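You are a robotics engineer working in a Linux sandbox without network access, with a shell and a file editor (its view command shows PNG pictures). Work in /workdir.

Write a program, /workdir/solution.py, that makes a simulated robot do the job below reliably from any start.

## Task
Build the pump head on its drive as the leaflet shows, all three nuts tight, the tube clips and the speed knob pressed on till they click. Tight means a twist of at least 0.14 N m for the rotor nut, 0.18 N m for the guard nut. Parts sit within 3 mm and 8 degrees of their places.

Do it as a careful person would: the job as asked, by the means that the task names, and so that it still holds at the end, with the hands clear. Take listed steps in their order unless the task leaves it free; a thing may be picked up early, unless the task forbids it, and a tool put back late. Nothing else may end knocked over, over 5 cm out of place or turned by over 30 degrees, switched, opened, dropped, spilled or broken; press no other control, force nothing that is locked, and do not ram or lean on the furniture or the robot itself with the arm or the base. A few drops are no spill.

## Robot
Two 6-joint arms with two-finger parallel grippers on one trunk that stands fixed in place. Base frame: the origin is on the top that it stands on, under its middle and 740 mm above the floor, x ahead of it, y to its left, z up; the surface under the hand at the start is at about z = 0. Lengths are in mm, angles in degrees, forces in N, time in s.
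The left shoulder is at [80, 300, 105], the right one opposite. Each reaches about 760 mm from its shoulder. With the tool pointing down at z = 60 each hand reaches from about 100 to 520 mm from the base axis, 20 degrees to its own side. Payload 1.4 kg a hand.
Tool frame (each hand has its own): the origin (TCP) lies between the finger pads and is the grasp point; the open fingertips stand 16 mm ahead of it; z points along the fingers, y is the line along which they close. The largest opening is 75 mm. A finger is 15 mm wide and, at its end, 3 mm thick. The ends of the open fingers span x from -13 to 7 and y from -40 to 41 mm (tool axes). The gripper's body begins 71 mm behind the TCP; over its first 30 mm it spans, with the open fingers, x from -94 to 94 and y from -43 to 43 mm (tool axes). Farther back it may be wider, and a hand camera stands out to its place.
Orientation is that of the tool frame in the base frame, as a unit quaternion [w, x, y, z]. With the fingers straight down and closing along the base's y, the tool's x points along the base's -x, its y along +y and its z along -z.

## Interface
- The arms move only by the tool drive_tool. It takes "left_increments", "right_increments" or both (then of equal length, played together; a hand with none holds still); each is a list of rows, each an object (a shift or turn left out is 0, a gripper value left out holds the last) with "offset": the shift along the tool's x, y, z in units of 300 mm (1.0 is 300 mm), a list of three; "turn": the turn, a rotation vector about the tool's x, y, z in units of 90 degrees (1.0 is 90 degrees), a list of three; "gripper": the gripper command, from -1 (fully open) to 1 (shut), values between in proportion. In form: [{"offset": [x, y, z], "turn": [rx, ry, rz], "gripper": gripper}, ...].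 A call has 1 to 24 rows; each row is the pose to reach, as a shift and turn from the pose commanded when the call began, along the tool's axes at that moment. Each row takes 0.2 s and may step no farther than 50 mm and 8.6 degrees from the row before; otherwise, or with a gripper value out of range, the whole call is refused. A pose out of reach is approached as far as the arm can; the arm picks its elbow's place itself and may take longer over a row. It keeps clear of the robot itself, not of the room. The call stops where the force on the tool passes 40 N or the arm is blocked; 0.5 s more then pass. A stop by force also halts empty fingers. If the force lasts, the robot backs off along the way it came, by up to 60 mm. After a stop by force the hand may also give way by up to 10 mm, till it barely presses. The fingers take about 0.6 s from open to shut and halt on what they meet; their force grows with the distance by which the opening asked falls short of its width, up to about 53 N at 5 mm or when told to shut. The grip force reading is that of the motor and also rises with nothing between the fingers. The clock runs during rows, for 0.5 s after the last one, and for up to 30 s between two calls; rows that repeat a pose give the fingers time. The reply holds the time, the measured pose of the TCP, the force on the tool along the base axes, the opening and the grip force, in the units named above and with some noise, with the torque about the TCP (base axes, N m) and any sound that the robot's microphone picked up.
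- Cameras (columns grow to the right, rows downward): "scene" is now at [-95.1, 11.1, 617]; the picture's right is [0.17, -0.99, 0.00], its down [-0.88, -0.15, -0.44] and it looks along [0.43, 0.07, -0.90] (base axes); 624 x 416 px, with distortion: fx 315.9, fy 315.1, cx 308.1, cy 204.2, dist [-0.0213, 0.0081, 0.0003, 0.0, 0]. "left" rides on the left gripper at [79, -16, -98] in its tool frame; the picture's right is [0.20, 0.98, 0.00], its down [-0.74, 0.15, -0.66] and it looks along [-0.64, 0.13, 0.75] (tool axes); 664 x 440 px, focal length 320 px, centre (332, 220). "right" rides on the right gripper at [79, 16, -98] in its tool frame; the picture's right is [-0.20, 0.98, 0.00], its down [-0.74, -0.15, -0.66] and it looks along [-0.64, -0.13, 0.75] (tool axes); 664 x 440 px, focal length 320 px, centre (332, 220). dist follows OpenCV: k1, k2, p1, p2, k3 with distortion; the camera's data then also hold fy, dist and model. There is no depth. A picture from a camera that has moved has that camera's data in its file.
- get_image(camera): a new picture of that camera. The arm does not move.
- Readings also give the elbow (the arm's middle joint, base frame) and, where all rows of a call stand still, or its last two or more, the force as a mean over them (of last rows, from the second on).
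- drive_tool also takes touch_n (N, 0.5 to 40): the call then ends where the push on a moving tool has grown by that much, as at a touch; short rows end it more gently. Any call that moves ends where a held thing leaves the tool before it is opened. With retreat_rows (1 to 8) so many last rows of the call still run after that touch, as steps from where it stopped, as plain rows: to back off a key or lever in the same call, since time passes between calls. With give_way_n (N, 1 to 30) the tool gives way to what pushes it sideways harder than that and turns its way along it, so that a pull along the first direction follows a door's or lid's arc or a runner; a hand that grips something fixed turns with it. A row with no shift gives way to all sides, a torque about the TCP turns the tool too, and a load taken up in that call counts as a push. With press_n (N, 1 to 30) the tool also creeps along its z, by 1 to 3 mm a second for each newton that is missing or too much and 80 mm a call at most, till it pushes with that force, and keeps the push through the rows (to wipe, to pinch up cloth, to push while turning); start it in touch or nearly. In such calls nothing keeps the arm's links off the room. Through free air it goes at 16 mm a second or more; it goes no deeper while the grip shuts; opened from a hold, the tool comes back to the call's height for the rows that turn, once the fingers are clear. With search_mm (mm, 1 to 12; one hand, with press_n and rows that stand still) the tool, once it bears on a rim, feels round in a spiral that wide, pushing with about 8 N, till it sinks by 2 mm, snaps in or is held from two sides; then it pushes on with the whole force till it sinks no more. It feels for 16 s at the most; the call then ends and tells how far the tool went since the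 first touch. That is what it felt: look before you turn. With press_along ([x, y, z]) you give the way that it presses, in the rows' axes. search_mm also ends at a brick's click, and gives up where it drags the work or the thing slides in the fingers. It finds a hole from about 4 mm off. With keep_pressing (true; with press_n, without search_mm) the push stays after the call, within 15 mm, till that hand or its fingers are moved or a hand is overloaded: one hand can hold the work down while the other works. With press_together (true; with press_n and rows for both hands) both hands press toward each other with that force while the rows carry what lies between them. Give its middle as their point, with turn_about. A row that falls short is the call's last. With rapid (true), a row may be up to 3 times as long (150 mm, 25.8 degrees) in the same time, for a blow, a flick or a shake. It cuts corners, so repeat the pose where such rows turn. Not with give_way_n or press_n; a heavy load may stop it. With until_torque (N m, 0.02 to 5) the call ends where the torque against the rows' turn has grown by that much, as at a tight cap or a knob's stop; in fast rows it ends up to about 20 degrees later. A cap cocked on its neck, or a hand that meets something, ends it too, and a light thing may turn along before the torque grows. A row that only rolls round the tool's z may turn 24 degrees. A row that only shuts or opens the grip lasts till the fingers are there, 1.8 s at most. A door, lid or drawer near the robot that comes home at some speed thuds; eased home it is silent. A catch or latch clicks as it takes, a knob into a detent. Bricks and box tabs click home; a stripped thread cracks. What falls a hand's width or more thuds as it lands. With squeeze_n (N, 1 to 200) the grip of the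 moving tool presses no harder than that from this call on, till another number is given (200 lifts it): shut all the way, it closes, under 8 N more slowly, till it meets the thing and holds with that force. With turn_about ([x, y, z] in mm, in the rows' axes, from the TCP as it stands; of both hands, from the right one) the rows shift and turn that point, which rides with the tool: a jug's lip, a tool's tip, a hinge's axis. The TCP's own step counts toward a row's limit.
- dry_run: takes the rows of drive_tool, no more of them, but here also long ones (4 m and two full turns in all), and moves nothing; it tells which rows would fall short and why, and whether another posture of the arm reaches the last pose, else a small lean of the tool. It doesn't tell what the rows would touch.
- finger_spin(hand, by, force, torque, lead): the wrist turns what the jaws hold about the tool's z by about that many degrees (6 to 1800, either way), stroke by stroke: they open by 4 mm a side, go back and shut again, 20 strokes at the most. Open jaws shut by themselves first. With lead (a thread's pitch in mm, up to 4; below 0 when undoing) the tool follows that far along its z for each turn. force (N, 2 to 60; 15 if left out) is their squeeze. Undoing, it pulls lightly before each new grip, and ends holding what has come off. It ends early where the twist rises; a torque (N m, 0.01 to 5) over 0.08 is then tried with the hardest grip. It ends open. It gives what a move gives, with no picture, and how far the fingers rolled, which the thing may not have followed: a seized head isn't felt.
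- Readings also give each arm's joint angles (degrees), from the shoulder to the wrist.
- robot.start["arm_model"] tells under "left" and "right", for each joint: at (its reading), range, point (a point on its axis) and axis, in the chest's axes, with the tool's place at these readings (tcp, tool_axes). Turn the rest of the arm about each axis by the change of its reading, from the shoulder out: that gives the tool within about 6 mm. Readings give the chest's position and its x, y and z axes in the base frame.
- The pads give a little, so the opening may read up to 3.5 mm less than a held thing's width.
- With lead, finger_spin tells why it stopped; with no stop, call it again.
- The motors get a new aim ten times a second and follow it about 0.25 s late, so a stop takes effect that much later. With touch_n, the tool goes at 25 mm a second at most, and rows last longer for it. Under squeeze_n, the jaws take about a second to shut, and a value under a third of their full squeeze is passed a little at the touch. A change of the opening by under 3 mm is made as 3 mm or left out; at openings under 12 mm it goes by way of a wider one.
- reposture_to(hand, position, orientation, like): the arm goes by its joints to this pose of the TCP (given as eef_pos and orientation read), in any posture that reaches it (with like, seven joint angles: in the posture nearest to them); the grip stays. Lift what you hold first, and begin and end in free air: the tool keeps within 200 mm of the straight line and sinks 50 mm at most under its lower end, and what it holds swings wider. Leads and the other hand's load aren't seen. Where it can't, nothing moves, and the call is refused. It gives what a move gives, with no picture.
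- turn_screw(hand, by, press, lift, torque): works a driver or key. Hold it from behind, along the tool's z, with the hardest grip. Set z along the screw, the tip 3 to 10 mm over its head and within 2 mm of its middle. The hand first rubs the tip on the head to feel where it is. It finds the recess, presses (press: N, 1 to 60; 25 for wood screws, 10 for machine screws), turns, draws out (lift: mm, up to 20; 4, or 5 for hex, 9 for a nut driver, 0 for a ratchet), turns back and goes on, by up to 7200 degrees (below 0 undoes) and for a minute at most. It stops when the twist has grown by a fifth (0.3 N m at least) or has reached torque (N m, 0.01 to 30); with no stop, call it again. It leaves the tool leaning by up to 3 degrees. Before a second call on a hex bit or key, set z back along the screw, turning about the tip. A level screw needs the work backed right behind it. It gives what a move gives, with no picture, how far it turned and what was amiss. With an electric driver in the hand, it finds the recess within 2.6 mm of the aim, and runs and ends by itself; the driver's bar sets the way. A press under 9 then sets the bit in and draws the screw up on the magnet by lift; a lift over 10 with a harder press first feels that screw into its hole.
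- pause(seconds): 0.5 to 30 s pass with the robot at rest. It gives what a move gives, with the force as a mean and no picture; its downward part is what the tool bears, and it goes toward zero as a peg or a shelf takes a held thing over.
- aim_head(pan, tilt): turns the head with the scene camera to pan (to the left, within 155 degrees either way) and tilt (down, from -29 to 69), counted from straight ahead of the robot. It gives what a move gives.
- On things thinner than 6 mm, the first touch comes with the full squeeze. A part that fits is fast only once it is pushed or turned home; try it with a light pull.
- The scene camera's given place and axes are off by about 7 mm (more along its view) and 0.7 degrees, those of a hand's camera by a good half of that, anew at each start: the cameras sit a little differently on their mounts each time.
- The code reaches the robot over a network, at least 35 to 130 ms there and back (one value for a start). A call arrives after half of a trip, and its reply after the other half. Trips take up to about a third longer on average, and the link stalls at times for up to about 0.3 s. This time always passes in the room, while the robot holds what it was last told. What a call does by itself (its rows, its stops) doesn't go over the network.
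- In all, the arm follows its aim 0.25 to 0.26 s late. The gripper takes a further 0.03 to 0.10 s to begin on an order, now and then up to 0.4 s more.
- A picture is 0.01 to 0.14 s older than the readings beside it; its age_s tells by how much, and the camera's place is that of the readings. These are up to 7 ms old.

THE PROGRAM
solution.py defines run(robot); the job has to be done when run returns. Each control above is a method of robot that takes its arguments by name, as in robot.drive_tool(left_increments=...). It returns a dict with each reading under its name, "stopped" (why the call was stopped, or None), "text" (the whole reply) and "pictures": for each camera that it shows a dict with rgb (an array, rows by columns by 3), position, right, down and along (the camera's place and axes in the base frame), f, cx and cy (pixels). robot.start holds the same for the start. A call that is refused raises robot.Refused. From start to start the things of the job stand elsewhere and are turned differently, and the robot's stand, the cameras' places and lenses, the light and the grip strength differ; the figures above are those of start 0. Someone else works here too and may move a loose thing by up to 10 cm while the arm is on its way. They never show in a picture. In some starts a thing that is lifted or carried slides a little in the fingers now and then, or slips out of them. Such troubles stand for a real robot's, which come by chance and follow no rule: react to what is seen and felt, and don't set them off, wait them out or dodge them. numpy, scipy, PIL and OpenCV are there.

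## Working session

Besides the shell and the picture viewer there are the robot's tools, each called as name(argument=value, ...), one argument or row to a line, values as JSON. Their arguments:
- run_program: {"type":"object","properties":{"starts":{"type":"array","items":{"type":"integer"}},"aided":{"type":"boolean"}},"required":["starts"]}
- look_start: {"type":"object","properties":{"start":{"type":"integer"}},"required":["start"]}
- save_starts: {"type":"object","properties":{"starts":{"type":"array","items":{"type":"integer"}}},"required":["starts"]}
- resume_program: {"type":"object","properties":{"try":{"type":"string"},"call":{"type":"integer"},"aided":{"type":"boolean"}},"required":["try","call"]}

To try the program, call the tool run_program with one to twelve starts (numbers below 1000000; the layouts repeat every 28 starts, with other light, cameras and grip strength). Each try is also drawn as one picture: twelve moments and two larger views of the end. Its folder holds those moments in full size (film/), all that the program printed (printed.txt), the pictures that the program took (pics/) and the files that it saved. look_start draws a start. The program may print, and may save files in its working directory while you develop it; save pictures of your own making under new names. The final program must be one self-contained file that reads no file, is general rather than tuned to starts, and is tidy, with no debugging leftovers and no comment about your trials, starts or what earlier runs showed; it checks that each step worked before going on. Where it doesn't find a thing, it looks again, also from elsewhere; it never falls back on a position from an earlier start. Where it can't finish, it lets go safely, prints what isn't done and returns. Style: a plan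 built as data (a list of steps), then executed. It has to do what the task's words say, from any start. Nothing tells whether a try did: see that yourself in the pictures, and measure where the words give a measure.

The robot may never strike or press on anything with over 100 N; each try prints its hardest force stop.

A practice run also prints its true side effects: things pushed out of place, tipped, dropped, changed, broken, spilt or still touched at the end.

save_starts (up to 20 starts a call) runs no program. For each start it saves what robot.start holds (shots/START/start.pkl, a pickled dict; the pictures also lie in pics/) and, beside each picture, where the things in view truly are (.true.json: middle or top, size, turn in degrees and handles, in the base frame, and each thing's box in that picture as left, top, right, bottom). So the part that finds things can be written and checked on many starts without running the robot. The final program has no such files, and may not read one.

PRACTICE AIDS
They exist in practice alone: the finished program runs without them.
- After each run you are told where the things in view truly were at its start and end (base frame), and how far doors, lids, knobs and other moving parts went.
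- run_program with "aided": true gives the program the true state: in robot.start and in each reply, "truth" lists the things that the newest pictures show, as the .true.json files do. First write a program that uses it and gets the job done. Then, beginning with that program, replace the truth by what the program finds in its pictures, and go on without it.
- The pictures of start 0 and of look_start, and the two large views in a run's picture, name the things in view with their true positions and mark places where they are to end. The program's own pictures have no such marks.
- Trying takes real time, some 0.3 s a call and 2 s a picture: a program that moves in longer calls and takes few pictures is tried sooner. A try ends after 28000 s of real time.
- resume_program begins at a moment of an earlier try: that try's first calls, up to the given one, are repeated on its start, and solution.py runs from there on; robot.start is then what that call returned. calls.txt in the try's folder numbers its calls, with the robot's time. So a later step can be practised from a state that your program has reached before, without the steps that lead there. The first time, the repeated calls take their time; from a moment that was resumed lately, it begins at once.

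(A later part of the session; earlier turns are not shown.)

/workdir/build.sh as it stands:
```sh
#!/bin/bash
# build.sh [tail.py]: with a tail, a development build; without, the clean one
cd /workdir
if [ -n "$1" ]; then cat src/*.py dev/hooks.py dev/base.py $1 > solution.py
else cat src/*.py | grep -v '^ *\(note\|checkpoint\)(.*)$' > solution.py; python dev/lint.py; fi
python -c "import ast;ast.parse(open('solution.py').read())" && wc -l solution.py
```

```bash
cd /workdir && ./build.sh && cat src/a_geometry.py src/b_shape.py
```

```text
undefined []
unused defs []
unused globals []
unused attrs set()
long [] words []
2774 solution.py
"""Builds the dosing pump's head on its drive.

The head camera surveys the bench, the hand cameras fit models of the parts to their edges, and a Kalman filter
learns from these fits how far the arms' readings lie from the truth. Lengths are in mm, angles in degrees.
"""
import itertools
import re
from collections import namedtuple
from contextlib import suppress
from functools import lru_cache

import cv2
import numpy as np
from scipy.sparse.csgraph import dijkstra
from scipy.spatial import ConvexHull
from scipy.spatial.transform import Rotation

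# ---------------------------------------------------------------- geometry

norm = np.linalg.norm
inv = np.linalg.inv
UP = np.array([0.0, 0.0, 1.0])


def unit(v):
    return v / np.maximum(norm(v, axis=-1, keepdims=True), 1e-9)


def spin(axis, angle):
    """Poses turned about a coordinate axis, one for each angle."""
    angle = np.radians(angle)
    i, j = (axis + 1) % 3, (axis + 2) % 3
    pose = np.zeros(np.shape(angle) + (4, 4))
    pose[..., axis, axis] = pose[..., 3, 3] = 1
    pose[..., i, i] = pose[..., j, j] = np.cos(angle)
    pose[..., j, i] = np.sin(angle)
    pose[..., i, j] = -np.sin(angle)
    return pose


def rot_x(angle):
    return spin(0, angle)


def rot_y(angle):
    return spin(1, angle)


def rot_z(angle):
    return spin(2, angle)


def shift(x, y, z):
    pose = np.zeros(np.broadcast(x, y, z).shape + (4, 4)) + np.eye(4)
    pose[..., 0, 3], pose[..., 1, 3], pose[..., 2, 3] = x, y, z
    return pose


def raised(pose, height):
    return shift(0, 0, height) @ pose


def frame(axes, origin):
    pose = np.eye(4)
    pose[:3, :3], pose[:3, 3] = axes, origin
    return pose


def from_twist(twist):
    """The pose for a shift and a rotation vector."""
    return frame(Rotation.from_rotvec(twist[3:], degrees=True).as_matrix(), twist[:3])


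def to_twist(pose):
    turn = Rotation.from_matrix(pose[..., :3, :3].reshape(-1, 3, 3)).as_rotvec(degrees=True)
    return np.concatenate([pose[..., :3, 3], turn.reshape(pose.shape[:-2] + (3,))], axis=-1)


def adjoint(pose):
    """Carries twists from a pose's own frame to the frame that it is given in."""
    axes, matrix = pose[:3, :3], np.zeros((6, 6))
    matrix[:3, :3] = matrix[3:, 3:] = axes
    matrix[:3, 3:] = np.radians(np.cross(pose[:3, 3], axes.T).T)
    return matrix


def apply(pose, points):
    return np.asarray(points, float) @ np.swapaxes(pose[..., :3, :3], -1, -2) + (
        pose[..., None, :3, 3] if pose.ndim > 2 else pose[:3, 3])


def blend(start, end, share):
    """The pose a share of the straight way from start to end."""
    return start @ from_twist(to_twist(inv(start) @ end) * share)


def gap(a, b):
    """Distance and angle between two poses."""
    twist = to_twist(inv(a) @ b)
    return norm(twist[..., :3], axis=-1), norm(twist[..., 3:], axis=-1)


def angle_between(a, b):
    return np.degrees(np.arccos(np.clip(np.sum(unit(a) * unit(b), axis=-1), -1, 1)))


def beside_ray(point, eye, through):
    """How far a point lies from the line of sight through another."""
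    return norm(np.cross(point - eye, unit(through - eye)))


def heading(v):
    return np.degrees(np.arctan2(v[..., 1], v[..., 0]))


def wrap(angle, period=360):
    return (angle + period / 2) % period - period / 2


# ---------------------------------------------------------------- arm kinematics

SIDE = {"left": 1, "right": -1}
DOWN = rot_y(180)
UPPER_ARM, FOREARM, WRIST_DROP, TOOL_OFFSET = 264.0, (245.0, 60.0), 74.0, (44.0, 0.0, 166.3)
JOINT_AXES = (2, 1, 1, 1, 0, 2)
JOINT_LOW = np.array([-148.0, -88.0, -59.0, -178.0, -88.0, -115.0])
JOINT_HIGH = np.array([148.0, 118.0, 85.0, -2.0, 88.0, 115.0])
LINK_MASSES = ((1, (0, 0, 130), 1.0), (2, (130, 0, 40), 1.0), (3, (20, 0, -40), 0.45), (4, (0, 0, -30), 0.4),
               (5, (0, 0, -80), 0.75))


def arm_base(hand):
    return np.array([60.0, 300.0 * SIDE[hand], 105.0])


def link_frames(hand, joints):
    """The frames behind the six joints and, last, the tool's."""
    links = (arm_base(hand), (20, 0, 0), (0, 0, UPPER_ARM), (FOREARM[0], 0, FOREARM[1]), (0, 0, -WRIST_DROP),
             (0, 0, 0))
    frames, pose = [], np.eye(4)
    for i, (link, axis) in enumerate(zip(links, JOINT_AXES)):
        pose = pose @ shift(*link) @ spin(axis, joints[..., i])
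        frames.append(pose)
    return frames + [pose @ DOWN @ shift(*TOOL_OFFSET)]


def tool_pose(hand, joints):
    return link_frames(hand, joints)[-1]


def joint_angles(hand, pose):
    """Joint angles for tool poses, with the elbow up; NaN where the arm is too short."""
    roll = pose @ inv(DOWN @ shift(*TOOL_OFFSET))
    wrist = roll[..., :3, 3] - arm_base(hand)
    swing = heading(wrist)
    local = rot_z(-swing) @ roll
    pitch = np.arctan2(local[..., 0, 2], local[..., 2, 2])
    lean = np.arcsin(np.clip(-local[..., 1, 2], -1, 1))
    twist = np.arctan2(local[..., 1, 0], local[..., 1, 1])
    out = np.hypot(wrist[..., 0], wrist[..., 1]) - 20 + WRIST_DROP * np.sin(pitch)
    up = wrist[..., 2] + WRIST_DROP * np.cos(pitch)
    forearm = np.hypot(*FOREARM)
    cosine = (out ** 2 + up ** 2 - UPPER_ARM ** 2 - forearm ** 2) / (2 * UPPER_ARM * forearm)
    bend = np.arccos(np.where(np.abs(cosine) < 0.998, cosine, np.nan))
    shoulder = np.arctan2(out, up) - np.arctan2(forearm * np.sin(bend), UPPER_ARM + forearm * np.cos(bend))
    elbow = bend - np.arctan2(*FOREARM)
    angles = [np.radians(swing), shoulder, elbow, pitch - shoulder - elbow, lean, twist]
    return np.degrees(np.stack(angles, axis=-1))


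def gravity_torques(joints):
    """Rough torques of the arm's own weight on its joints, in N m."""
    frames = link_frames("left", joints)
    torques = np.zeros(np.shape(joints))
    for link, centre, mass in LINK_MASSES:
        centre = frames[link][..., :3, :] @ np.r_[centre, 1]
        for i in range(1, link + 1):
            moment = np.cross(centre - frames[i][..., :3, 3], -9.81e-3 * mass * UP)
            torques[..., i] += np.sum(moment * frames[i][..., :3, JOINT_AXES[i]], axis=-1)
    return torques


def joint_room(joints):
    """Degrees left to the nearest joint limit, or to where the wrist would come over the shoulder."""
    upper, fore, wrist = np.moveaxis(np.radians(np.cumsum(joints[..., 1:4], axis=-1)), -1, 0)
    out = UPPER_ARM * np.sin(upper) + FOREARM[0] * np.cos(fore) + FOREARM[1] * np.sin(fore) - WRIST_DROP * np.sin(wrist)
    room = np.minimum(joints - JOINT_LOW, JOINT_HIGH - joints).min(axis=-1)
    return np.nan_to_num(np.minimum(room, (out - 35) / 2), nan=-99.0)


def pointing(bearing, tilt):
    """The tool's orientation with its camera looking along a bearing and its fingers tilted forward from straight down."""
    return rot_z(bearing) @ rot_y(-np.asarray(tilt, float)) @ DOWN


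# ---------------------------------------------------------------- shapes

FACES = 14


def circle_points(x, y, z, radius, angles):
    angles = np.radians(angles)
    return np.stack([x + radius * np.cos(angles), y + radius * np.sin(angles), z + 0 * angles], axis=-1)


def hull_planes(corners):
    """The outward planes of a convex body, padded to a fixed count."""
    planes = ConvexHull(corners).equations
    planes = planes[np.unique(planes.round(3), axis=0, return_index=True)[1]]
    return np.resize(planes, (FACES, 4))


def moved_solids(solids, pose):
    return solids @ inv(pose)


def hidden(eye, points, solids, swell=0.0):
    """Which points lie behind or inside one of the solids, seen from the eye."""
    if not len(solids) or not len(points):
        return np.zeros(len(points), bool)
    planes = solids.reshape(-1, 4).astype(np.float32)
    outside = (planes[:, :3] @ eye + planes[:, 3] - swell).astype(np.float32).reshape(-1, FACES, 1)
    closing = (planes[:, :3] @ (eye - points).T.astype(np.float32)).reshape(-1, FACES, len(points))
    closing[closing == 0] = 1e-9
    crossing = outside / closing
    enter = np.where(closing > 0, crossing, 0).max(axis=1)
    leave = np.where(closing < 0, crossing, 1).min(axis=1)
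    return (enter < leave).any(axis=0)


def hulls_of(bodies):
    """The corners of all the convex solids of shapes with their poses."""
    return [apply(pose, hull) for shape, pose in bodies for hull in shape.hulls]


class Shape:
    """A thing as convex solids, and as the edge samples that a camera may see of it."""

    def __init__(self, spacing=1.5):
        self.spacing = spacing
        self.solids = np.zeros((0, FACES, 4))
        self.hulls, self.corners = [], np.zeros((0, 3))
        self.creases = np.zeros((0, 7))
        self.rounds = np.zeros((0, 12))
        self.ends = ()

    def solid(self, corners):
        self.solids = np.concatenate([self.solids, hull_planes(corners)[None]])
        self.hulls.append(corners)
        self.corners = np.concatenate(self.hulls)
        return self

    @property
    def centre(self):
        return (self.corners.min(axis=0) + self.corners.max(axis=0)) / 2

    @property
    def radius(self):
        return norm(self.corners - self.centre, axis=1).max()

    def _along(self, start, end):
        start, end = np.asarray(start, float), np.asarray(end, float)
        count = int(np.clip(norm(end - start) / self.spacing, 3, 40))
        shares = (np.arange(count)[:, None] + 1) / (count + 1)
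        return start + (end - start) * shares, np.tile(unit(end - start), (count, 1))

    def _crease(self, points, tangents, weight):
        self.creases = np.concatenate([self.creases, np.c_[points, tangents, np.full(len(points), weight)]])
        return self

    def line(self, start, end, weight=1.0):
        return self._crease(*self._along(start, end), weight)

    def circle(self, x, y, z, radius, weight=1.0, arc=(0, 360)):
        count = int(np.clip(np.radians(arc[1] - arc[0]) * radius / self.spacing, 12, 90))
        angles = arc[0] + (arc[1] - arc[0]) * (np.arange(count) + 0.5) / count
        return self._crease(circle_points(x, y, z, radius, angles), circle_points(0, 0, 0, 1, angles + 90), weight)

    def rectangle(self, x, y, z, width, depth, weight=1.0):
        corners = [(x + i * width / 2, y + j * depth / 2, z) for i, j in ((-1, -1), (1, -1), (1, 1), (-1, 1))]
        for i in range(4):
            self.line(corners[i - 1], corners[i], weight)
        return self

    def rounding(self, start, end, radius, facing=(0, 0, 0), spread=180, weight=1.0):
        """A round surface about an axis, whose outline shows where its normal is within spread of facing."""
        points, tangents = self._along(start, end)
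        rest = np.r_[weight, radius, unit(np.array(facing, float)), np.cos(np.radians(spread))]
        self.rounds = np.concatenate([self.rounds, np.c_[points, tangents, np.tile(rest, (len(points), 1))]])
        return self

    def block(self, x, y, width, depth, foot, top):
        return self.solid(np.array(list(itertools.product(
            (x - width / 2, x + width / 2), (y - depth / 2, y + depth / 2), (foot, top)))))

    def box(self, x, y, width, depth, foot, top, weight=1.0, foot_weight=0.4):
        self.block(x, y, width, depth, foot, top)
        self.rectangle(x, y, top, width, depth, weight).rectangle(x, y, foot, width, depth, foot_weight)
        for i, j in itertools.product((-0.5, 0.5), repeat=2):
            self.line((x + i * width, y + j * depth, foot), (x + i * width, y + j * depth, top), weight)
        return self

    def column(self, x, y, radius, foot, top):
        angles = np.arange(12) * 30.0
        return self.solid(np.concatenate([circle_points(x, y, z, radius, angles) for z in (foot, top)]))

    def rod(self, x, y, radius, foot, top, weight=1.0):
        return self.column(x, y, radius, foot, top).rounding((x, y, foot), (x, y, top), radius, weight=weight)

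    def bored(self, top, through):
        """Notes a hole along the z axis, from the foot on."""
        self.ends = ((0, -1, True), (top, 1, through))
        return self

    def edges(self, eye):
        """Points, tangents and weights of the edges and outlines for an eye given in the shape's frame."""
        centres, tangents, weights, radii, facing, limit = np.split(self.rounds, (3, 6, 7, 8, 11), axis=1)
        toward = eye - centres
        toward -= tangents * np.sum(toward * tangents, axis=1, keepdims=True)
        sine = radii / np.maximum(norm(toward, axis=1, keepdims=True), radii)
        across = np.cross(tangents, unit(toward)) * np.sqrt(1 - sine ** 2)
        samples = [self.creases]
        for side in (1, -1):
            normals = unit(toward) * sine + side * across
            shows = np.sum(normals * facing, axis=1, keepdims=True) >= limit
            samples.append(np.c_[centres + radii * normals, tangents, weights * shows])
        samples = np.concatenate(samples)
        return samples[:, :3], samples[:, 3:6], samples[:, 6]
```

```bash
cd /workdir && cat src/e_filter.py src/f_arm.py
```

```text
# ---------------------------------------------------------------- estimating where everything truly is

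STATES = 220


class Estimate(namedtuple("Estimate", "pose slope")):
    """A pose, and the twist in its own frame for a change of each of the filter's states."""

    @classmethod
    def exact(cls, pose):
        return cls(pose, np.zeros((6, STATES)))

    def __matmul__(self, other):
        return Estimate(self.pose @ other.pose, adjoint(inv(other.pose)) @ self.slope + other.slope)

    def inverse(self):
        return Estimate(inv(self.pose), -adjoint(self.pose) @ self.slope)


def spread_in(pose, point, sigmas):
    """The covariance of twists in a pose's frame, for sigmas along its parent's axes and about one of its points."""
    carry = adjoint(inv(pose) @ shift(*apply(pose, point)))
    return carry @ np.diag(np.square(sigmas)) @ carry.T


def match_floor(pose, centre, radius):
    """The covariance of the errors that all edge samples of a match share. Size tells little of a small thing's distance."""
    centre = apply(pose, centre)
    view = Rotation.align_vectors(unit(centre), UP)[0].as_matrix()
    carry = adjoint(inv(pose) @ frame(view, centre))
    return carry @ np.diag(np.square([max(norm(centre) / 1300, 0.15)] * 2 + [norm(centre) / radius / 3]
                                     + [max(7 / radius, 0.1)] * 3)) @ carry.T


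class Filter:
    """An iterated Kalman filter over the errors of the arms and cameras and the poses of the things."""

    def __init__(self):
        self.mean, self.cov, self.used = np.zeros(STATES), np.zeros((STATES, STATES)), 0

    def add(self, sigmas, mean=0.0):
        block = slice(self.used, self.used + 6)
        self.used += 6
        self.renew(block, np.diag(np.square(sigmas)), mean)
        return block

    def renew(self, block, cov, mean=0.0):
        self.cov[block, :] = self.cov[:, block] = 0
        self.cov[block, block], self.mean[block] = cov, mean

    def copy(self):
        return self.mean.copy(), self.cov.copy()

    def restore(self, state):
        self.mean, self.cov = (part.copy() for part in state)

    def fade(self, block, share, sigmas):
        """Keeps a share of what is known of a passing error."""
        self.mean[block] *= share
        self.cov[block, :] *= share
        self.cov[:, block] *= share
        self.cov[block, block] += np.diag(np.square(sigmas)) * (1 - share ** 2)

    def rebase(self, block, estimate):
        """Makes a block stand for the error of an estimate."""
        change = np.eye(STATES)
        change[block] = estimate.slope
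        self.cov, self.mean[block] = change @ self.cov @ change.T, 0

    def twist(self, block):
        slope = np.zeros((6, STATES))
        slope[:, block] = np.eye(6)
        return Estimate(from_twist(self.mean[block]), slope)

    def spread(self, estimate):
        return estimate.slope @ self.cov @ estimate.slope.T

    def update(self, relation, pose, information, pull=np.zeros(6)):
        """Takes in that relation() was measured to be this pose."""
        before = self.mean.copy()
        for _ in range(3):
            estimate = relation()
            shared = self.cov @ estimate.slope.T
            gain = shared @ inv(np.eye(6) + information @ estimate.slope @ shared)
            miss = to_twist(inv(estimate.pose) @ pose) + estimate.slope @ (self.mean - before)
            self.mean = before + gain @ (information @ miss + pull)
        self.cov -= gain @ information @ shared.T
        self.cov = (self.cov + self.cov.T) / 2

    def take_match(self, relation, match, floor):
        """Takes in a match, which is no surer than the floor."""
        damping = inv(np.eye(6) + match.information @ floor)
        self.update(relation, match.pose, damping @ match.information, damping @ match.pull)


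class Thing:
    """A thing on the bench, in a hand or on another thing, which is then its parent."""

    def __init__(self, filter_, name, kind):
        self.filter, self.name, self.kind, self.shape = filter_, name, kind, kind.shape
        self.block = filter_.add(np.zeros(6))
        self.parent, self.anchor = None, None
        self.seen_close, self.seen_from, self.shunned, self.vain_hunts = False, None, [], 0
        self.sightings, self.lost_at, self.chances = [], None, None

    def within_parent(self):
        return Estimate.exact(self.anchor) @ self.filter.twist(self.block)

    def locate(self):
        return self.parent.locate() @ self.within_parent() if self.parent else self.within_parent()

    @property
    def small(self):
        return self.shape.radius < 25

    @property
    def known(self):
        return self.anchor is not None and getattr(self.parent, "known", True)

    @property
    def pose(self):
        return self.locate().pose

    @property
    def centre(self):
        return apply(self.pose, self.shape.centre)

    @property
    def outposts(self):
        """Some points spread over its outside."""
        corners = self.shape.corners
        return apply(self.pose, corners[np.linspace(0, len(corners) - 1, min(len(corners), 32)).astype(int)]) + UP

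    def put(self, pose, sigmas, parent=None):
        """Starts afresh from a pose in the parent's frame."""
        self.parent, self.anchor = parent, pose
        self.filter.renew(self.block, spread_in(pose, self.shape.centre, sigmas))

    def distrust(self):
        """Takes its place for a mere guess."""
        if self.seen_close and self.known:
            self.lost_at, self.chances = self.centre, None
        self.seen_close = False

    def forget(self):
        self.distrust()
        self.parent, self.anchor = None, None

    def sighted_again(self, eye, pose):
        """Notes a pose at which it seems to lie, and tells whether it was seen to lie so from elsewhere."""
        earlier = [before for place, before in self.sightings if norm(place - eye) > 50]
        if self.seen_close and self.known:
            earlier.append(self.pose)
        self.sightings.append((eye, pose))
        gaps = [gap(before @ self.kind.turns, pose) for before in earlier]
        return any(np.any((distances < 6) & (angles < 16)) for distances, angles in gaps)

    def set_loose(self):
        """Takes it to rest where it last was, or somewhere below."""
        self.hand_to(None)
        self.seen_from = self.centre + 500 * UP

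    def hand_to(self, parent):
        estimate = parent.locate().inverse() @ self.locate() if parent else self.locate()
        self.filter.rebase(self.block, estimate)
        self.parent, self.anchor = parent, estimate.pose

    def relabel(self, turn):
        """Takes a like turn of the thing for its pose."""
        estimate = self.within_parent() @ Estimate.exact(turn)
        self.filter.rebase(self.block, estimate)
        self.anchor = estimate.pose

    def loosen(self, sigmas, point=None):
        """Allows that it has moved by so much along its parent's axes, and turned so much about a point of its own."""
        point = self.shape.centre if point is None else point
        self.filter.cov[self.block, self.block] += spread_in(self.within_parent().pose, point, sigmas)

    def pin(self, pose, sigmas, point=None):
        """Takes in that it lies at a pose in its parent's frame, within the sigmas."""
        point = self.shape.centre if point is None else point
        self.filter.update(self.within_parent, pose, inv(spread_in(pose, point, sigmas)))


# ---------------------------------------------------------------- the arms

class Setback(Exception):
    """An action has not worked out and is to be tried afresh."""


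class DriveMoved(Setback):
    """The drive is not where it was."""


class FellShort(Setback):
    """The robot would not let an arm go all the way."""


OPEN = 75.0
ROW_STEP, ROW_TURN, ROWS = 46.0, 8.0, 24
PLAY = np.array([0.09, 0.07, 0.09, 0.12, 0.12, 0.15])
COMPLIANCE = np.array([0.72, 0.72, 0.72, 5.2, 5.2, 5.2])
TYPICAL_POSTURE = np.array([0.0, 25, 10, -40, 0, 0])
ARM_ERRORS = (((1, 1, 1, 2.7, 2.7, 2.7), 0), ((0, 0.03, 0.06, 0.1, 0.35, 0), (0, 0.04, 0.1, 0.17, 0.6, 0)),
              ((7, 5, 4, 0.5, 0.5, 0.1), 0), (PLAY, 0), ((3, 3, 3, 0.4, 0.4, 0.4), 0))
PRELOAD, GREATEST_LAG = np.array([0.7, 1.0, 1.3, 1.2, 1.0, 1.0]), 3.5


class Link:
    """The calls to the robot, and its newest readings."""

    def __init__(self, robot):
        self.robot, self.readings, self.sounds = robot, robot.start, []

    def call(self, name, **arguments):
        try:
            reply = getattr(self.robot, name)(**arguments)
        except self.robot.Refused as refusal:
            raise Setback(f"{name} was refused: {refusal}") from refusal
        if "left_eef_pos" in reply:
            self.readings = reply
        if reply.get("heard"):
            self.sounds.append(str(reply["heard"]))
        return reply

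    def picture(self, camera):
        return Picture(self.call("get_image", camera=camera)["pictures"][camera])


def paced(poses, speed):
    """Shares of a path for rows that start and end gently."""
    distances, angles = gap(poses[:-1], poses[1:])
    effort = np.r_[0, np.cumsum(np.maximum(distances / ROW_STEP, angles / ROW_TURN) + 1e-6)]
    steps = np.r_[0.5, np.ones(max(int(np.ceil(effort[-1] / speed - 0.9)), 0)), 0.4]
    return np.interp(np.cumsum(steps) / steps.sum() * effort[-1], effort, np.arange(len(poses)))


def along(path, places):
    return np.stack([np.interp(places, np.arange(len(path)), column) for column in np.transpose(path)], axis=-1)


class Arm:
    """One arm. Joint angles are those that it reads; poses are true ones, as far as the filter knows them."""

    def __init__(self, link, filter_, hand):
        self.link, self.filter, self.hand = link, filter_, hand
        self.offset, self.flex, self.base, self.play, self.mount = (filter_.add(*error) for error in ARM_ERRORS)
        self.given_mount = inv(self.read_pose()) @ Picture(link.readings["pictures"][hand]).given_pose
        self.command, self.lag = self.read_pose(), np.zeros(6)
        self.joints = joint_angles(hand, self.command)
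        self.held = self.grasp = self.taken_at = None
        self.barred = []

    def doubt(self):
        """Takes the arm's errors to be as uncertain as at first."""
        for block, (sigmas, _) in zip((self.offset, self.flex, self.base, self.play, self.mount), ARM_ERRORS):
            self.filter.renew(block, np.diag(np.square(sigmas)), self.filter.mean[block].copy())

    def reading(self, name):
        return self.link.readings[f"{self.hand}_{name}"]

    def read_pose(self):
        w, x, y, z = self.reading("orientation")
        return frame(Rotation.from_quat([x, y, z, w]).as_matrix(), self.reading("eef_pos"))

    @property
    def opening(self):
        return float(self.reading("opening"))

    @property
    def aim(self):
        """The joint angles at which the present command would come to rest in free air."""
        return joint_angles(self.hand, self.command) + self.lag

    def _error(self, joints):
        mean = self.filter.mean
        return mean[self.offset] + mean[self.play] + mean[self.flex] * gravity_torques(joints)

    def _footing(self):
        base = shift(*arm_base(self.hand))
        return Estimate.exact(base) @ self.filter.twist(self.base) @ Estimate.exact(inv(base))

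    def frames(self, joints):
        return self._footing().pose @ np.array(link_frames(self.hand, joints + self._error(joints)))

    def solve(self, poses, rounds=1):
        """The joint angles for poses; each round follows the arm's sag more closely."""
        true = joint_angles(self.hand, inv(self._footing().pose) @ poses)
        joints = true - self._error(TYPICAL_POSTURE)
        for _ in range(rounds):
            joints = true - self._error(joints)
        return joints

    def locate(self):
        frames = link_frames(self.hand, self.joints + self._error(self.joints))
        turns = np.array([adjoint(inv(frames[6]) @ frames[i])[:, 3 + JOINT_AXES[i]] for i in range(6)]).T
        slope = np.zeros((6, STATES))
        slope[:, self.offset] = slope[:, self.play] = turns
        slope[:, self.flex] = turns * gravity_torques(self.joints)
        return self._footing() @ Estimate(frames[6], slope)

    @property
    def pose(self):
        return self.frames(self.joints)[6]

    def lens(self):
        """The camera in the tool's frame."""
        return Estimate.exact(self.given_mount) @ self.filter.twist(self.mount)

    def camera(self):
        return self.locate() @ self.lens()

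    def picture(self):
        picture = self.link.picture(self.hand)
        self.joints = joint_angles(self.hand, picture.given_pose @ inv(self.given_mount))
        return picture

    def lose(self):
        thing, self.held = self.held, None
        thing.set_loose()
        return thing

    def balls(self, joints, opening, load=None):
        """Balls that fill the hand with its load, the wrist, and the forearm with the upper arm."""
        frames = self.frames(joints)
        hand = hand_balls(self.hand, opening)
        groups = [(6, hand if load is None else np.concatenate([hand, load]))] + list(LINK_BALLS.items())
        return [np.concatenate([apply(frames[link], balls[:, :3]),
                                np.broadcast_to(balls[:, 3:], frames.shape[1:-2] + (len(balls), 1))], axis=-1)
                for link, balls in groups]

    def _commands(self, rows):
        return tool_pose(self.hand, np.clip(np.asarray(rows) - self.lag, JOINT_LOW, JOINT_HIGH))

    def _increments(self, poses):
        twists = to_twist(inv(self.command) @ poses)
        for before, turn in zip(twists[:, 3:], twists[1:, 3:]):
            if norm(turn) > 90 and turn @ before < 0:
                turn *= 1 - 360 / norm(turn)
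        return [{"offset": (twist[:3] / 300).tolist(), "turn": (twist[3:] / 90).tolist()} for twist in twists]

    def admits(self, rows):
        """Asks the robot whether it would let the arm through these rows, and bars the first that it wouldn't."""
        rows = np.asarray(rows)[np.unique(np.linspace(0, len(rows) - 1, ROWS).round().astype(int))]
        reply = self.link.call("dry_run", **{f"{self.hand}_increments": self._increments(self._commands(rows))})
        objection = re.search(r"would fall short: row (\d+)", reply["text"])
        if objection:
            self.barred.append(rows[int(objection.group(1)) - 1])
        return not objection

    def play_rows(self, rows, opening=None, **options):
        """Runs rows of joint angles; tells whether all of them ran. A row that falls short is a setback."""
        if joint_room(np.asarray(rows)).min() < -12:
            raise Setback("a move is out of the arm's reach")
        poses = self._commands(rows)
        for first in range(0, len(poses), ROWS):
            some = poses[first:first + ROWS]
            increments = self._increments(some)
            if opening is not None:
                increments[0]["gripper"] = float(np.clip(1 - 2 * opening / OPEN, -1, 1))
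            reply = self.link.call("drive_tool", **{f"{self.hand}_increments": increments}, **options)
            before, self.command = self.joints, some[-1]
            self.joints = joint_angles(self.hand, self.read_pose())
            self.filter.fade(self.play, 0.95 * np.exp(-np.abs(self.joints - before).max() / 15), PLAY)
            short = any("out of reach" in key for key in reply)
            if short or reply["stopped"]:
                self.command, self.lag = self.read_pose(), np.zeros(6)
            if short:
                self.barred.append(joint_angles(self.hand, some[-1]))
                raise FellShort("the arm fell short of a pose")
            if self.held and "left the tool" in str(reply["stopped"]):
                raise Setback(f"the {self.lose().name} has slipped out of the fingers")
            if reply["stopped"]:
                return False
        return True

    def rows_through(self, waypoints, speed=1.0):
        """Rows from the present aim through joint angles, slowing down at each of them."""
        rows, start = [], self.aim
        for end in waypoints:
            path = np.linspace(start, end, 40)
            rows.extend(along(path, paced(tool_pose(self.hand, path), speed)))
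            start = end
        return rows

    def move(self, waypoints, opening=None, speed=1.0):
        if not self.play_rows(self.rows_through(waypoints, speed), opening):
            raise Setback("the arm met something on its way")

    def line_rows(self, goal, step):
        """Rows on the straight way from the present aim to a pose."""
        start = self.frames(self.aim)[6]
        distance, angle = gap(start, goal)
        count = int(max(distance / step, angle / (ROW_TURN * min(step / 15, 1)))) + 1
        rows = self.solve(np.array([blend(start, goal, (i + 1) / count) for i in range(count)]))
        if joint_room(rows).min() < 0:
            raise Setback("a straight move is out of the arm's reach")
        return rows

    def slide(self, goal, step=12.0, opening=None):
        if not self.play_rows(self.line_rows(goal, step), opening):
            raise Setback("the hand met something")

    def rise(self, height):
        """Goes straight up by a height, or by as much of it as is in reach."""
        poses = raised(self.pose, np.arange(3, height + 1, 3))
        in_reach = np.cumprod(joint_room(self.solve(poses)) > 1.5).sum()
        if in_reach:
            with suppress(FellShort):
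                self.slide(poses[in_reach - 1], 12)

    def pushing(self, poses, force):
        """The joint angles to aim at for the soft arm to stay at poses while it pushes down with a force."""
        joints = self.solve(poses)
        frames = link_frames(self.hand, joints)
        torques = [np.sum(np.cross(frames[6][..., :3, 3] - link[..., :3, 3], -1e-3 * force * UP) * link[..., :3, axis], axis=-1)
                   for link, axis in zip(frames, JOINT_AXES)]
        return joints + COMPLIANCE * np.stack(torques, axis=-1)

    def grip(self, opening, squeeze=200):
        self.play_rows([self.aim], opening, squeeze_n=squeeze)

    def settle(self, goal, point=(0, 0, 8), tolerance=0.5, tries=4):
        """Comes down onto a pose with the friction of every joint taken up the same way, and learns what is left."""
        joints, above = self.solve(np.array([goal, raised(goal, 7)]))
        rise = np.nan_to_num(above - joints)
        preload = np.where(rise < -0.15, -1, 1) * np.maximum(np.abs(rise), PRELOAD)
        if joint_room(joints) < 0:
            raise Setback("a pose is out of the arm's reach")
        for _ in range(tries):
            rows = self.rows_through([joints + preload], 0.5) + [joints + preload * share for share in (0.7, 0.45, 0.2, 0)]
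            if not self.play_rows(rows):
                raise Setback("the hand met something")
            miss = apply(self.pose, point) - apply(goal, point)
            good = norm(miss * (1, 1, 0.4)) < tolerance and gap(self.pose, goal)[1] < 1.5 * tolerance
            self.lag = np.clip(self.lag + (self.joints - joints) * (1.0 if good else 0.85), -GREATEST_LAG, GREATEST_LAG)
            if good:
                break
        return miss
```

```bash
cd /workdir && cat src/g_space.py src/j_carry.py src/m_plan.py
```

```text
# ---------------------------------------------------------------- keeping clear

FAR = 40.0
TRAVEL_MARGIN = 12.0
RANDOM = np.random.default_rng(1)


def robot_shape():
    shape = Shape().column(0, 0, 57, 0, 14).column(0, 0, 48, 0, 35).column(0, 0, 36, 0, 150)
    for hand in SIDE:
        shape.column(*arm_base(hand)[:2], 58, 0, 140).block(*arm_base(hand)[:2], 76, 204, 0, 3)
    return shape


ROBOT = robot_shape()
HEAD = Shape().column(0, 0, 50, 150, 560).block(-50, 0, 170, 170, 530, 700)


def ball_gaps(first, second):
    """The least gap between two sets of balls, for each of the first's leading indices."""
    distances = norm(first[..., :, None, :3] - second[..., None, :, :3], axis=-1)
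    return (distances - first[..., :, None, 3] - second[..., None, :, 3]).min(axis=(-1, -2))


def body_balls(thing):
    """Small balls on a held thing's corners, in the tool's frame."""
    corners = thing.shape.corners
    corners = corners[np.unique((corners / 5).round(), axis=0, return_index=True)[1]]
    return np.c_[apply(thing.within_parent().pose, corners), np.full(len(corners), 1.5)]


class Space:
    """The bench with the solids on it and the other arm, as one arm has to keep clear of them."""

    def __init__(self, arm, bodies, other_balls):
        self.arm, self.other_balls = arm, other_balls
        self.bodies = []
        for shape, pose in bodies + [(ROBOT, np.eye(4)), (HEAD, np.eye(4))]:
            hulls = [apply(pose, hull) for hull in shape.hulls]
            low, high = np.array([hull.min(axis=0) for hull in hulls]), np.array([hull.max(axis=0) for hull in hulls])
            self.bodies.append((moved_solids(shape.solids, pose).astype(np.float32), low, high))

    def clearance(self, balls, far=FAR):
        """The least gap between any of the balls and the bench or a solid, for each leading index."""
        flat = balls.reshape(-1, 4).astype(np.float32)
        gaps = np.minimum(flat[:, 2] - flat[:, 3], far)
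        tops, bottoms = (flat[:, :3] + flat[:, 3:] + far).T.copy(), (flat[:, :3] - flat[:, 3:] - far).T.copy()
        for solids, low, high in self.bodies:
            near = np.flatnonzero(np.all((tops > low.min(axis=0)[:, None]) & (bottoms < high.max(axis=0)[:, None]), axis=0))
            for planes, solid_low, solid_high in zip(solids, low, high) if len(near) else ():
                some = near[np.all((tops[:, near] > solid_low[:, None]) & (bottoms[:, near] < solid_high[:, None]), axis=0)]
                beyond = np.maximum(flat[some, :3] @ planes[:, :3].T + planes[:, 3], -5).max(axis=1, initial=-5)
                boxed = norm(np.maximum(np.maximum(solid_low - flat[some, :3], flat[some, :3] - solid_high), 0), axis=1)
                gaps[some] = np.minimum(gaps[some], np.where(beyond > 0, np.maximum(beyond, boxed), beyond) - flat[some, 3])
        return gaps.reshape(balls.shape[:-1]).min(axis=-1)

    def room(self, joints, opening, load=None, far=FAR):
        """The clearance of the arm at each set of joint angles; below zero where it can't be."""
        room = np.full(joints.shape[:-1], -50.0)
        fit = joint_room(joints) > 1.5
        for barred in self.arm.barred:
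            fit &= np.abs(joints - barred).max(axis=-1) >= min(0.7 * np.abs(self.arm.aim - barred).max(), 6)
        if fit.any():
            hand, upper, forearm, wrist = self.arm.balls(joints[fit], opening, load)
            fingers, palm, camera, _ = np.split(hand, np.cumsum([2 * len(FINGER_BALLS), len(PALM_BALLS), 1]), axis=1)
            coarse = np.concatenate([fingers[:, ::3], palm, wrist], axis=1)
            limits = [self.clearance(np.concatenate([hand, wrist, forearm, upper[:, 3:]], axis=1), far),
                      ball_gaps(coarse, upper) - 18, ball_gaps(camera, upper) - 5,
                      ball_gaps(np.concatenate([coarse, camera, forearm], axis=1), self.other_balls) - 36]
            room[fit] = np.min(limits, axis=0)
        return room

    def route(self, goal, opening, load=None):
        """Joint angles to pass through from the present aim to the goal."""
        start = self.arm.aim
        ends = np.array([start, goal])
        end_poses = self.arm.frames(ends)[6]
        end_room = self.room(ends, opening, load)
        if end_room[1] < -3:
            raise Setback("there is no room for the arm where it is to go")

        def free(path):
            away = norm(self.arm.frames(path)[6][:, None, :3, 3] - end_poses[:, :3, 3], axis=-1)
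            wanted = np.minimum((end_room - 1.5 + 0.25 * away).min(axis=1), TRAVEL_MARGIN)
            return self.room(path, opening, load, TRAVEL_MARGIN + 1) >= wanted

        lifted = [self.arm.solve(raised(end_poses, height)) for height in (30, 70, 120)]
        drawn_in = [ends + (0, -back, bend, -10, 0, 0) for back, bend in ((12, 0), (25, 10), (40, 25), (25, -15))]
        nodes = np.concatenate(lifted + drawn_in)
        for count in (0, 40, 200):
            middles = start + (goal - start) * RANDOM.random((count, 1)) + (0, -15, 0, -15, 0, 0)
            nodes = np.concatenate([nodes, middles + RANDOM.normal(size=(count, 6)) * (20, 15, 20, 20, 15, 30)])
            nodes = nodes[joint_room(nodes) > 2]
            nodes = nodes[free(nodes)] if len(nodes) else nodes
            way = self._shortest(np.concatenate([ends, nodes]), free)
            if way is not None:
                return way
        raise Setback("no free way was found for the arm")

    @staticmethod
    def _shortest(nodes, free):
        """The shortest free way from the first node to the second, checking only the edges that it would use."""
        sweeps = norm((nodes[:, None] - nodes) * (7, 7, 6, 4, 3, 2.5), axis=-1)
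        costs, checked = sweeps + 60, set()
        while len(checked) < 120:
            lengths, before = dijkstra(costs, indices=0, return_predecessors=True)
            if not np.isfinite(lengths[1]):
                return None
            way = [1]
            while way[0]:
                way.insert(0, before[way[0]])
            for edge in zip(way, way[1:]):
                if edge not in checked:
                    checked.add(edge)
                    if not free(np.linspace(*nodes[list(edge)], int(sweeps[edge] / 12) + 2)).all():
                        costs[edge] = np.inf
                        break
            else:
                return nodes[way[1:]]
        return None


# ---------------------------------------------------------------- choosing grasps

Site = namedtuple("Site", "pose heights gaps tipping cost")
Hold = namedtuple("Hold", "cost turn gap lean")
Leg = namedtuple("Leg", "arm grasp take put site skew", defaults=[0])
LIFT = (0, 5, 20, 45)
LEG_COST = 25.0
GAPS = (7, 3, 1.5)
FIRM_WIDTH = 6.0
LOWEST = np.array([(87, 0, -108, 19), (-84, 0, -46, 11), (4, 0, 12, 1.5), (-4, 0, 12, 1.5)])


def posture_costs(arm, poses, heights):
    """Costs of tool poses that are left straight upward, from the joints' room and the bench top alone."""
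    above = (apply(poses, LOWEST[:, :3])[..., 2] - LOWEST[:, 3]).min(axis=-1)
    clear, room = (above > 0.8) & (poses[..., 2, 2] < -0.3), np.zeros(above.shape)
    room[clear] = joint_room(arm.solve(raised(poses[clear], np.array([[0], [heights[-1]]])), 0)).min(axis=0)
    tilt = np.degrees(np.arctan2(-poses[..., 2, 0], -poses[..., 2, 2]))
    costs = (np.maximum(16 - room, 0) ** 2 / 25 + np.maximum(8 - room, 0) ** 2 + ((tilt - 10) / 16) ** 2
             + (np.degrees(poses[..., 2, 1]) / 8) ** 2)
    return np.where(room > 2, costs, np.inf)


def crowding_costs(space, poses, heights, opening):
    room = space.room(space.arm.solve(raised(poses[None], np.array(heights, float)[:, None])), opening, far=10)
    costs = 12 * np.exp((0.8 - room[1:].min(axis=0)) / 2) + 3 * np.exp((0.8 - room[0]) / 1.5) + 40 * np.maximum(0.5 - room.min(axis=0), 0)
    return np.where(room.min(axis=0) > -1.5, costs, np.inf)


def best_hold(space, site, turns, grasp_pose, width):
    """The best of a thing's like turns for a grasp at a site, and how far the fingers can open there."""
    poses = site.pose @ turns @ grasp_pose
    costs = posture_costs(space.arm, poses, site.heights)
    some = np.argsort(costs)[:np.isfinite(costs).sum()]
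    best = Hold(np.inf, None, 0, 0)
    for extra, gap_ in enumerate(site.gaps):
        some = some[costs[some] + 4 * extra < best.cost]
        if len(some):
            total = costs[some] + 4 * extra + crowding_costs(space, poses[some], site.heights, min(width + 2 * gap_, OPEN))
            if total.min() < best.cost:
                best = Hold(total.min(), turns[some[total.argmin()]], gap_, 0)
    return best


class CarryPlanner:
    """Finds the grasps that bring a thing from one site to another, by way of resting sites if need be.

    The last site is the seat, for which a grasp on a mere pin isn't firm enough.
    """

    def __init__(self, bench, thing, sites):
        self.kind, self.sites = thing.kind, sites
        self.spaces = [bench.space(arm, [thing], alone=True) for arm in bench.arms]
        grasps_ = self.kind.grasps
        self.own_costs = np.array([grasp.cost for grasp in grasps_], float)
        poses = np.array([grasp.pose for grasp in grasps_])
        self.costs = np.array([[posture_costs(arm, site.pose @ self.kind.turns[:, None] @ poses, site.heights).min(axis=0)
                                for arm in bench.arms] for site in sites])
        self.costs[-1][:, [grasp.width < FIRM_WIDTH for grasp in grasps_]] = np.inf
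        self.extra = np.zeros(self.costs.shape)
        for arm, shunned in thing.shunned:
            distances, angles = gap(shunned, sites[0].pose @ self.kind.turns[:, None] @ poses)
            self.extra[0, bench.arms.index(arm)] += 12 * np.exp(-(distances / 6 + angles / 15).min(axis=0))
        self.costs += self.extra
        self.holds = {}
        index = {(tuple(apply(grasp.pose, (0, 10, 0)).round(2) - grasp.pose[:3, 3].round(2)), tuple(grasp.point),
                  round(norm(grasp.pose[:3, 3] - grasp.point)), grasp.tilt): i for i, grasp in enumerate(grasps_)}
        self.leaned = {lean: np.array([index.get(key[:3] + (wrap(key[3] + lean),), i) for key, i in index.items()])
                       for lean in (0, -10, 10, -20, 20, -30, 30)}

    def _put_costs(self):
        """For each site, arm and grasp the cost of letting go there, and the lean with which the thing is let go."""
        leans = np.array(list(self.leaned))
        tipping = np.array([site.tipping for site in self.sites])[:, None, None]
        costs = np.array([np.where(abs(lean) <= tipping, self.costs[:, :, others] + abs(lean) / 5, np.inf)
                          for lean, others in self.leaned.items()])
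        return costs.min(axis=0) + self.own_costs, leans[costs.argmin(axis=0)]

    def _check(self, key):
        site, arm, index = key
        grasp = self.kind.grasps[index]
        self.holds[key] = best_hold(self.spaces[arm], self.sites[site], self.kind.turns, grasp.pose, grasp.width)
        self.costs[key] = self.holds[key].cost + self.extra[key]

    def first_leg(self):
        """The first leg of the cheapest way and that way's cost; clearances are checked only where it leads."""
        while True:
            put, leans = self._put_costs()
            count = len(self.sites)
            legs = (self.costs.reshape(count, 1, -1) + put.reshape(1, count, -1))
            weights = legs.min(axis=2) + LEG_COST + np.array([site.cost for site in self.sites])
            lengths, before = dijkstra(weights, indices=0, return_predecessors=True)
            if not np.isfinite(lengths[-1]):
                return None, np.inf
            way = [count - 1]
            while way[0]:
                way.insert(0, before[way[0]])
            keys = []
            for source, target in zip(way, way[1:]):
                arm, index = np.unravel_index(legs[source, target].argmin(), put.shape[1:])
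                lean = leans[target, arm, index]
                keys.append(((source, arm, index), (target, arm, self.leaned[lean][index]), lean))
            unchecked = [key for take, put_, _ in keys for key in (take, put_) if key not in self.holds]
            if not unchecked:
                take, put_, lean = keys[0]
                return Leg(self.spaces[take[1]].arm, take[2], self.holds[take], self.holds[put_]._replace(lean=lean),
                           self.sites[put_[0]]), lengths[-1]
            for key in unchecked:
                self._check(key)


def cells_of(points):
    return np.int32((points - GRID[0, 0])[..., :2] / CELL)


def floor_room(bench, thing):
    """For each cell, how far a thing that lay there would be from the others and from the rim of the place they take up."""
    def outline(points):
        return cv2.convexHull(cells_of(points)[:, ::-1].copy())

    standing = hulls_of([(other.shape, other.pose) for other in bench.placed() if other.name != "rack"] + [(ROBOT, np.eye(4))])
    floor = cv2.fillConvexPoly(np.zeros(GRID.shape[:2], np.uint8), outline(np.concatenate(standing)), 1)
    floor = cv2.dilate(floor, np.ones((21, 21)))
    for hull in hulls_of(bench.bodies([thing]) + [(ROBOT, np.eye(4))]):
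        if hull[:, 2].min() < 100:
            cv2.fillConvexPoly(floor, outline(hull), 0)
    return CELL * cv2.distanceTransform(floor, cv2.DIST_L2, 5) - thing.shape.radius


def ways_out(bench, thing):
    """Straight shifts that would bring a thing to a freer place within easy reach, the best first."""
    ways = np.array([circle_points(0, 0, 0, length, np.arange(0, 360, 15)) for length in (35, 70, 110)]).reshape(-1, 3)
    paths = thing.centre + np.linspace(0, 1, 12)[:, None, None] * ways
    rows, columns = np.moveaxis(np.clip(cells_of(paths), 0, np.array(GRID.shape[:2]) - 1), -1, 0)
    room = floor_room(bench, thing)[rows, columns]
    reaches = np.min([norm((paths[-1] - arm_base(hand))[:, :2], axis=1) for hand in SIDE], axis=0)
    merits = np.minimum(room[-1], 60) - np.abs(reaches - 270) / 5 - norm(ways, axis=1) / 10
    return [ways[i] for i in np.argsort(-merits) if room[:, i].min() >= min(room[0, i], 4) - 2]


def resting_sites(bench, thing):
    """Free places among the things where a thing may be put down to be grasped afresh, in each way that it can rest."""
    room = np.where(GRID[..., 0] > 110, floor_room(bench, thing), 0)
    left, right = (norm(GRID - arm_base(hand) * (1, 1, 0), axis=-1) for hand in SIDE)
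    cramped = np.maximum(200 - np.minimum(np.minimum(left, right), norm(GRID, axis=-1) + 30), 0)
    sites = []
    for reaches in (left, right, np.maximum(left, right) - 90, np.maximum(left, right) - 90):
        costs = np.where(room > 12, np.abs(reaches - 270) / 15 + np.maximum(70 - room, 0) / 6 + cramped / 3, np.inf)
        if np.isfinite(costs.min()):
            spot = GRID[np.unravel_index(costs.argmin(), costs.shape)]
            room = np.where(norm(GRID - spot, axis=-1) < 60, 0, room)
            sites += [Site(shift(*spot) @ rot_z(yaw) @ resting(thing.shape, rest.turn), LIFT, GAPS, rest.tipping, rest.cost)
                      for rest in thing.kind.rests if rest.cost is not None for yaw in np.arange(0, max(rest.period, 1), 30)]
    return sites


def present_hold(space, site):
    """The best way to bring the held thing to a site, as it now sits in the fingers."""
    arm = space.arm
    return best_hold(space, site, arm.held.kind.turns, inv(arm.held.within_parent().pose), arm.grasp.width)


def unloading(bench, arm):
    """A leg that brings the held thing to the best resting site, for a grasp that has not come out as planned."""
    space = bench.space(arm, alone=True)
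    legs = [Leg(arm, None, None, present_hold(space, site), site) for site in resting_sites(bench, arm.held)]
    legs = [leg for leg in legs if np.isfinite(leg.put.cost)]
    if not legs:
        raise Setback(f"there is no place to put the {arm.held.name} down")
    return min(legs, key=lambda leg: leg.put.cost + leg.site.cost)


def skewed(thing, skew):
    """A thing's pose after a turn on the spot."""
    return shift(*thing.centre) @ rot_z(skew) @ shift(*-thing.centre) @ thing.pose


def next_leg(bench, thing, end):
    """The first leg of the best way to a site. As a last resort the fingers come askew and turn the thing as they shut."""
    def plan(skew, rests):
        start = Site(skewed(thing, skew), LIFT, (5 + abs(skew) / 5,) if skew else GAPS, 0, 0)
        leg, cost = CarryPlanner(bench, thing, [start, *rests, end]).first_leg()
        return cost + 1.5 * abs(skew), leg and leg._replace(skew=skew)

    best = plan(0, [])
    if best[0] > 2 * LEG_COST + 8:
        rests = resting_sites(bench, thing)
        for skew in (0, 20, -20, 40, -40):
            if not skew or best[0] > 5 * LEG_COST + abs(skew):
                best = min(best, plan(skew, rests), key=lambda option: option[0])
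    note("cost", np.round(best[0]))
    return best[1]


# ---------------------------------------------------------------- the plan

Step = namedtuple("Step", "part kind parent pose entry rest finish")
PLAN = [
    Step("rotor", "rotor", "drive", shift(*SHAFT, DECK), 47, 0, None),
    *[Step(f"roller {number}", "roller", "rotor", shift(i * PIN_SPAN, j * PIN_SPAN, ROLLER_SEAT), 26, 0, None)
      for number, (i, j) in enumerate(QUARTERS, 1)],
    Step("plate", "plate", "rotor", shift(0, 0, 27), 20, 0, None),
    Step("rotor nut", "brass nut", "drive", shift(*SHAFT, 90), 12, 6, screw_down),
    Step("track", "track", "drive", shift(*SHAFT, DECK), 58, 0, None),
    Step("blue clip", "blue clip", "drive", shift(SHAFT[0] - SOCKET_SPAN, SOCKET_Y, 56.3), 9, 2, press_home),
    Step("red clip", "red clip", "drive", shift(SHAFT[0] + SOCKET_SPAN, SOCKET_Y, 56.3), 9, 2, press_home),
    Step("guard", "guard", "drive", shift(*SHAFT, 92), 21, 0, None),
    Step("guard nut 1", "black nut", "drive", shift(SHAFT[0] - POST_SPAN, SHAFT[1], 100), 13, 6, screw_down),
    Step("guard nut 2", "black nut", "drive", shift(SHAFT[0] + POST_SPAN, SHAFT[1], 100), 13, 6, screw_down),
    Step("knob", "knob", "drive", shift(*STUB, DECK), 13, 2, press_home),
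]
PARTS = [(step.part, step.kind) for step in PLAN]
ATTEMPTS = 12


def do_step(bench, step):
    thing, seat = bench.named(step.part), Seat(bench.named(step.parent), step.pose, step.entry)
    if thing.parent is not seat.parent:
        bench.link.sounds.clear()
        lay_on(bench, thing, seat, step.rest)
    if step.finish:
        step.finish(bench, thing, seat)


def persist(bench, step):
    """Does a step. After a setback it frees the hands and, if need be, gets its bearings afresh."""
    lost = not bench.drive.known
    for arm in bench.arms:
        arm.barred.clear()
    for attempt in range(ATTEMPTS):
        try:
            if attempt:
                free_hands(bench)
            if lost:
                get_bearings(bench)
                lost = False
            do_step(bench, step)
            return True
        except Exception as setback:
            print(f"{step.part}: {setback}")
            note("SETBACK", setback, "" if isinstance(setback, Setback) else traceback.format_exc())
            lost = lost or isinstance(setback, DriveMoved) or attempt % 5 == 2
    return False


def withdraw(bench):
    """Lets go of everything and parks the arms. What can't be put back is lowered till it touches."""
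    for attempt in range(4):
        try:
            for arm in bench.arms:
                if arm.held and attempt > 1:
                    lay_down(arm)
            free_hands(bench)
            for arm in bench.arms:
                bench.travel(arm, parked(arm), OPEN)
            return
        except Exception as setback:
            print(f"withdrawing: {setback}")


def run(robot):
    bench, left = Bench(robot, PARTS), list(PLAN)
    while left and persist(bench, left[0]):
        print(f"{left.pop(0).part}: done")
        checkpoint(str(len(left)))
    withdraw(bench)
    print("Not done: " + ", ".join(step.part for step in left) if left else "The pump head is built.")
```

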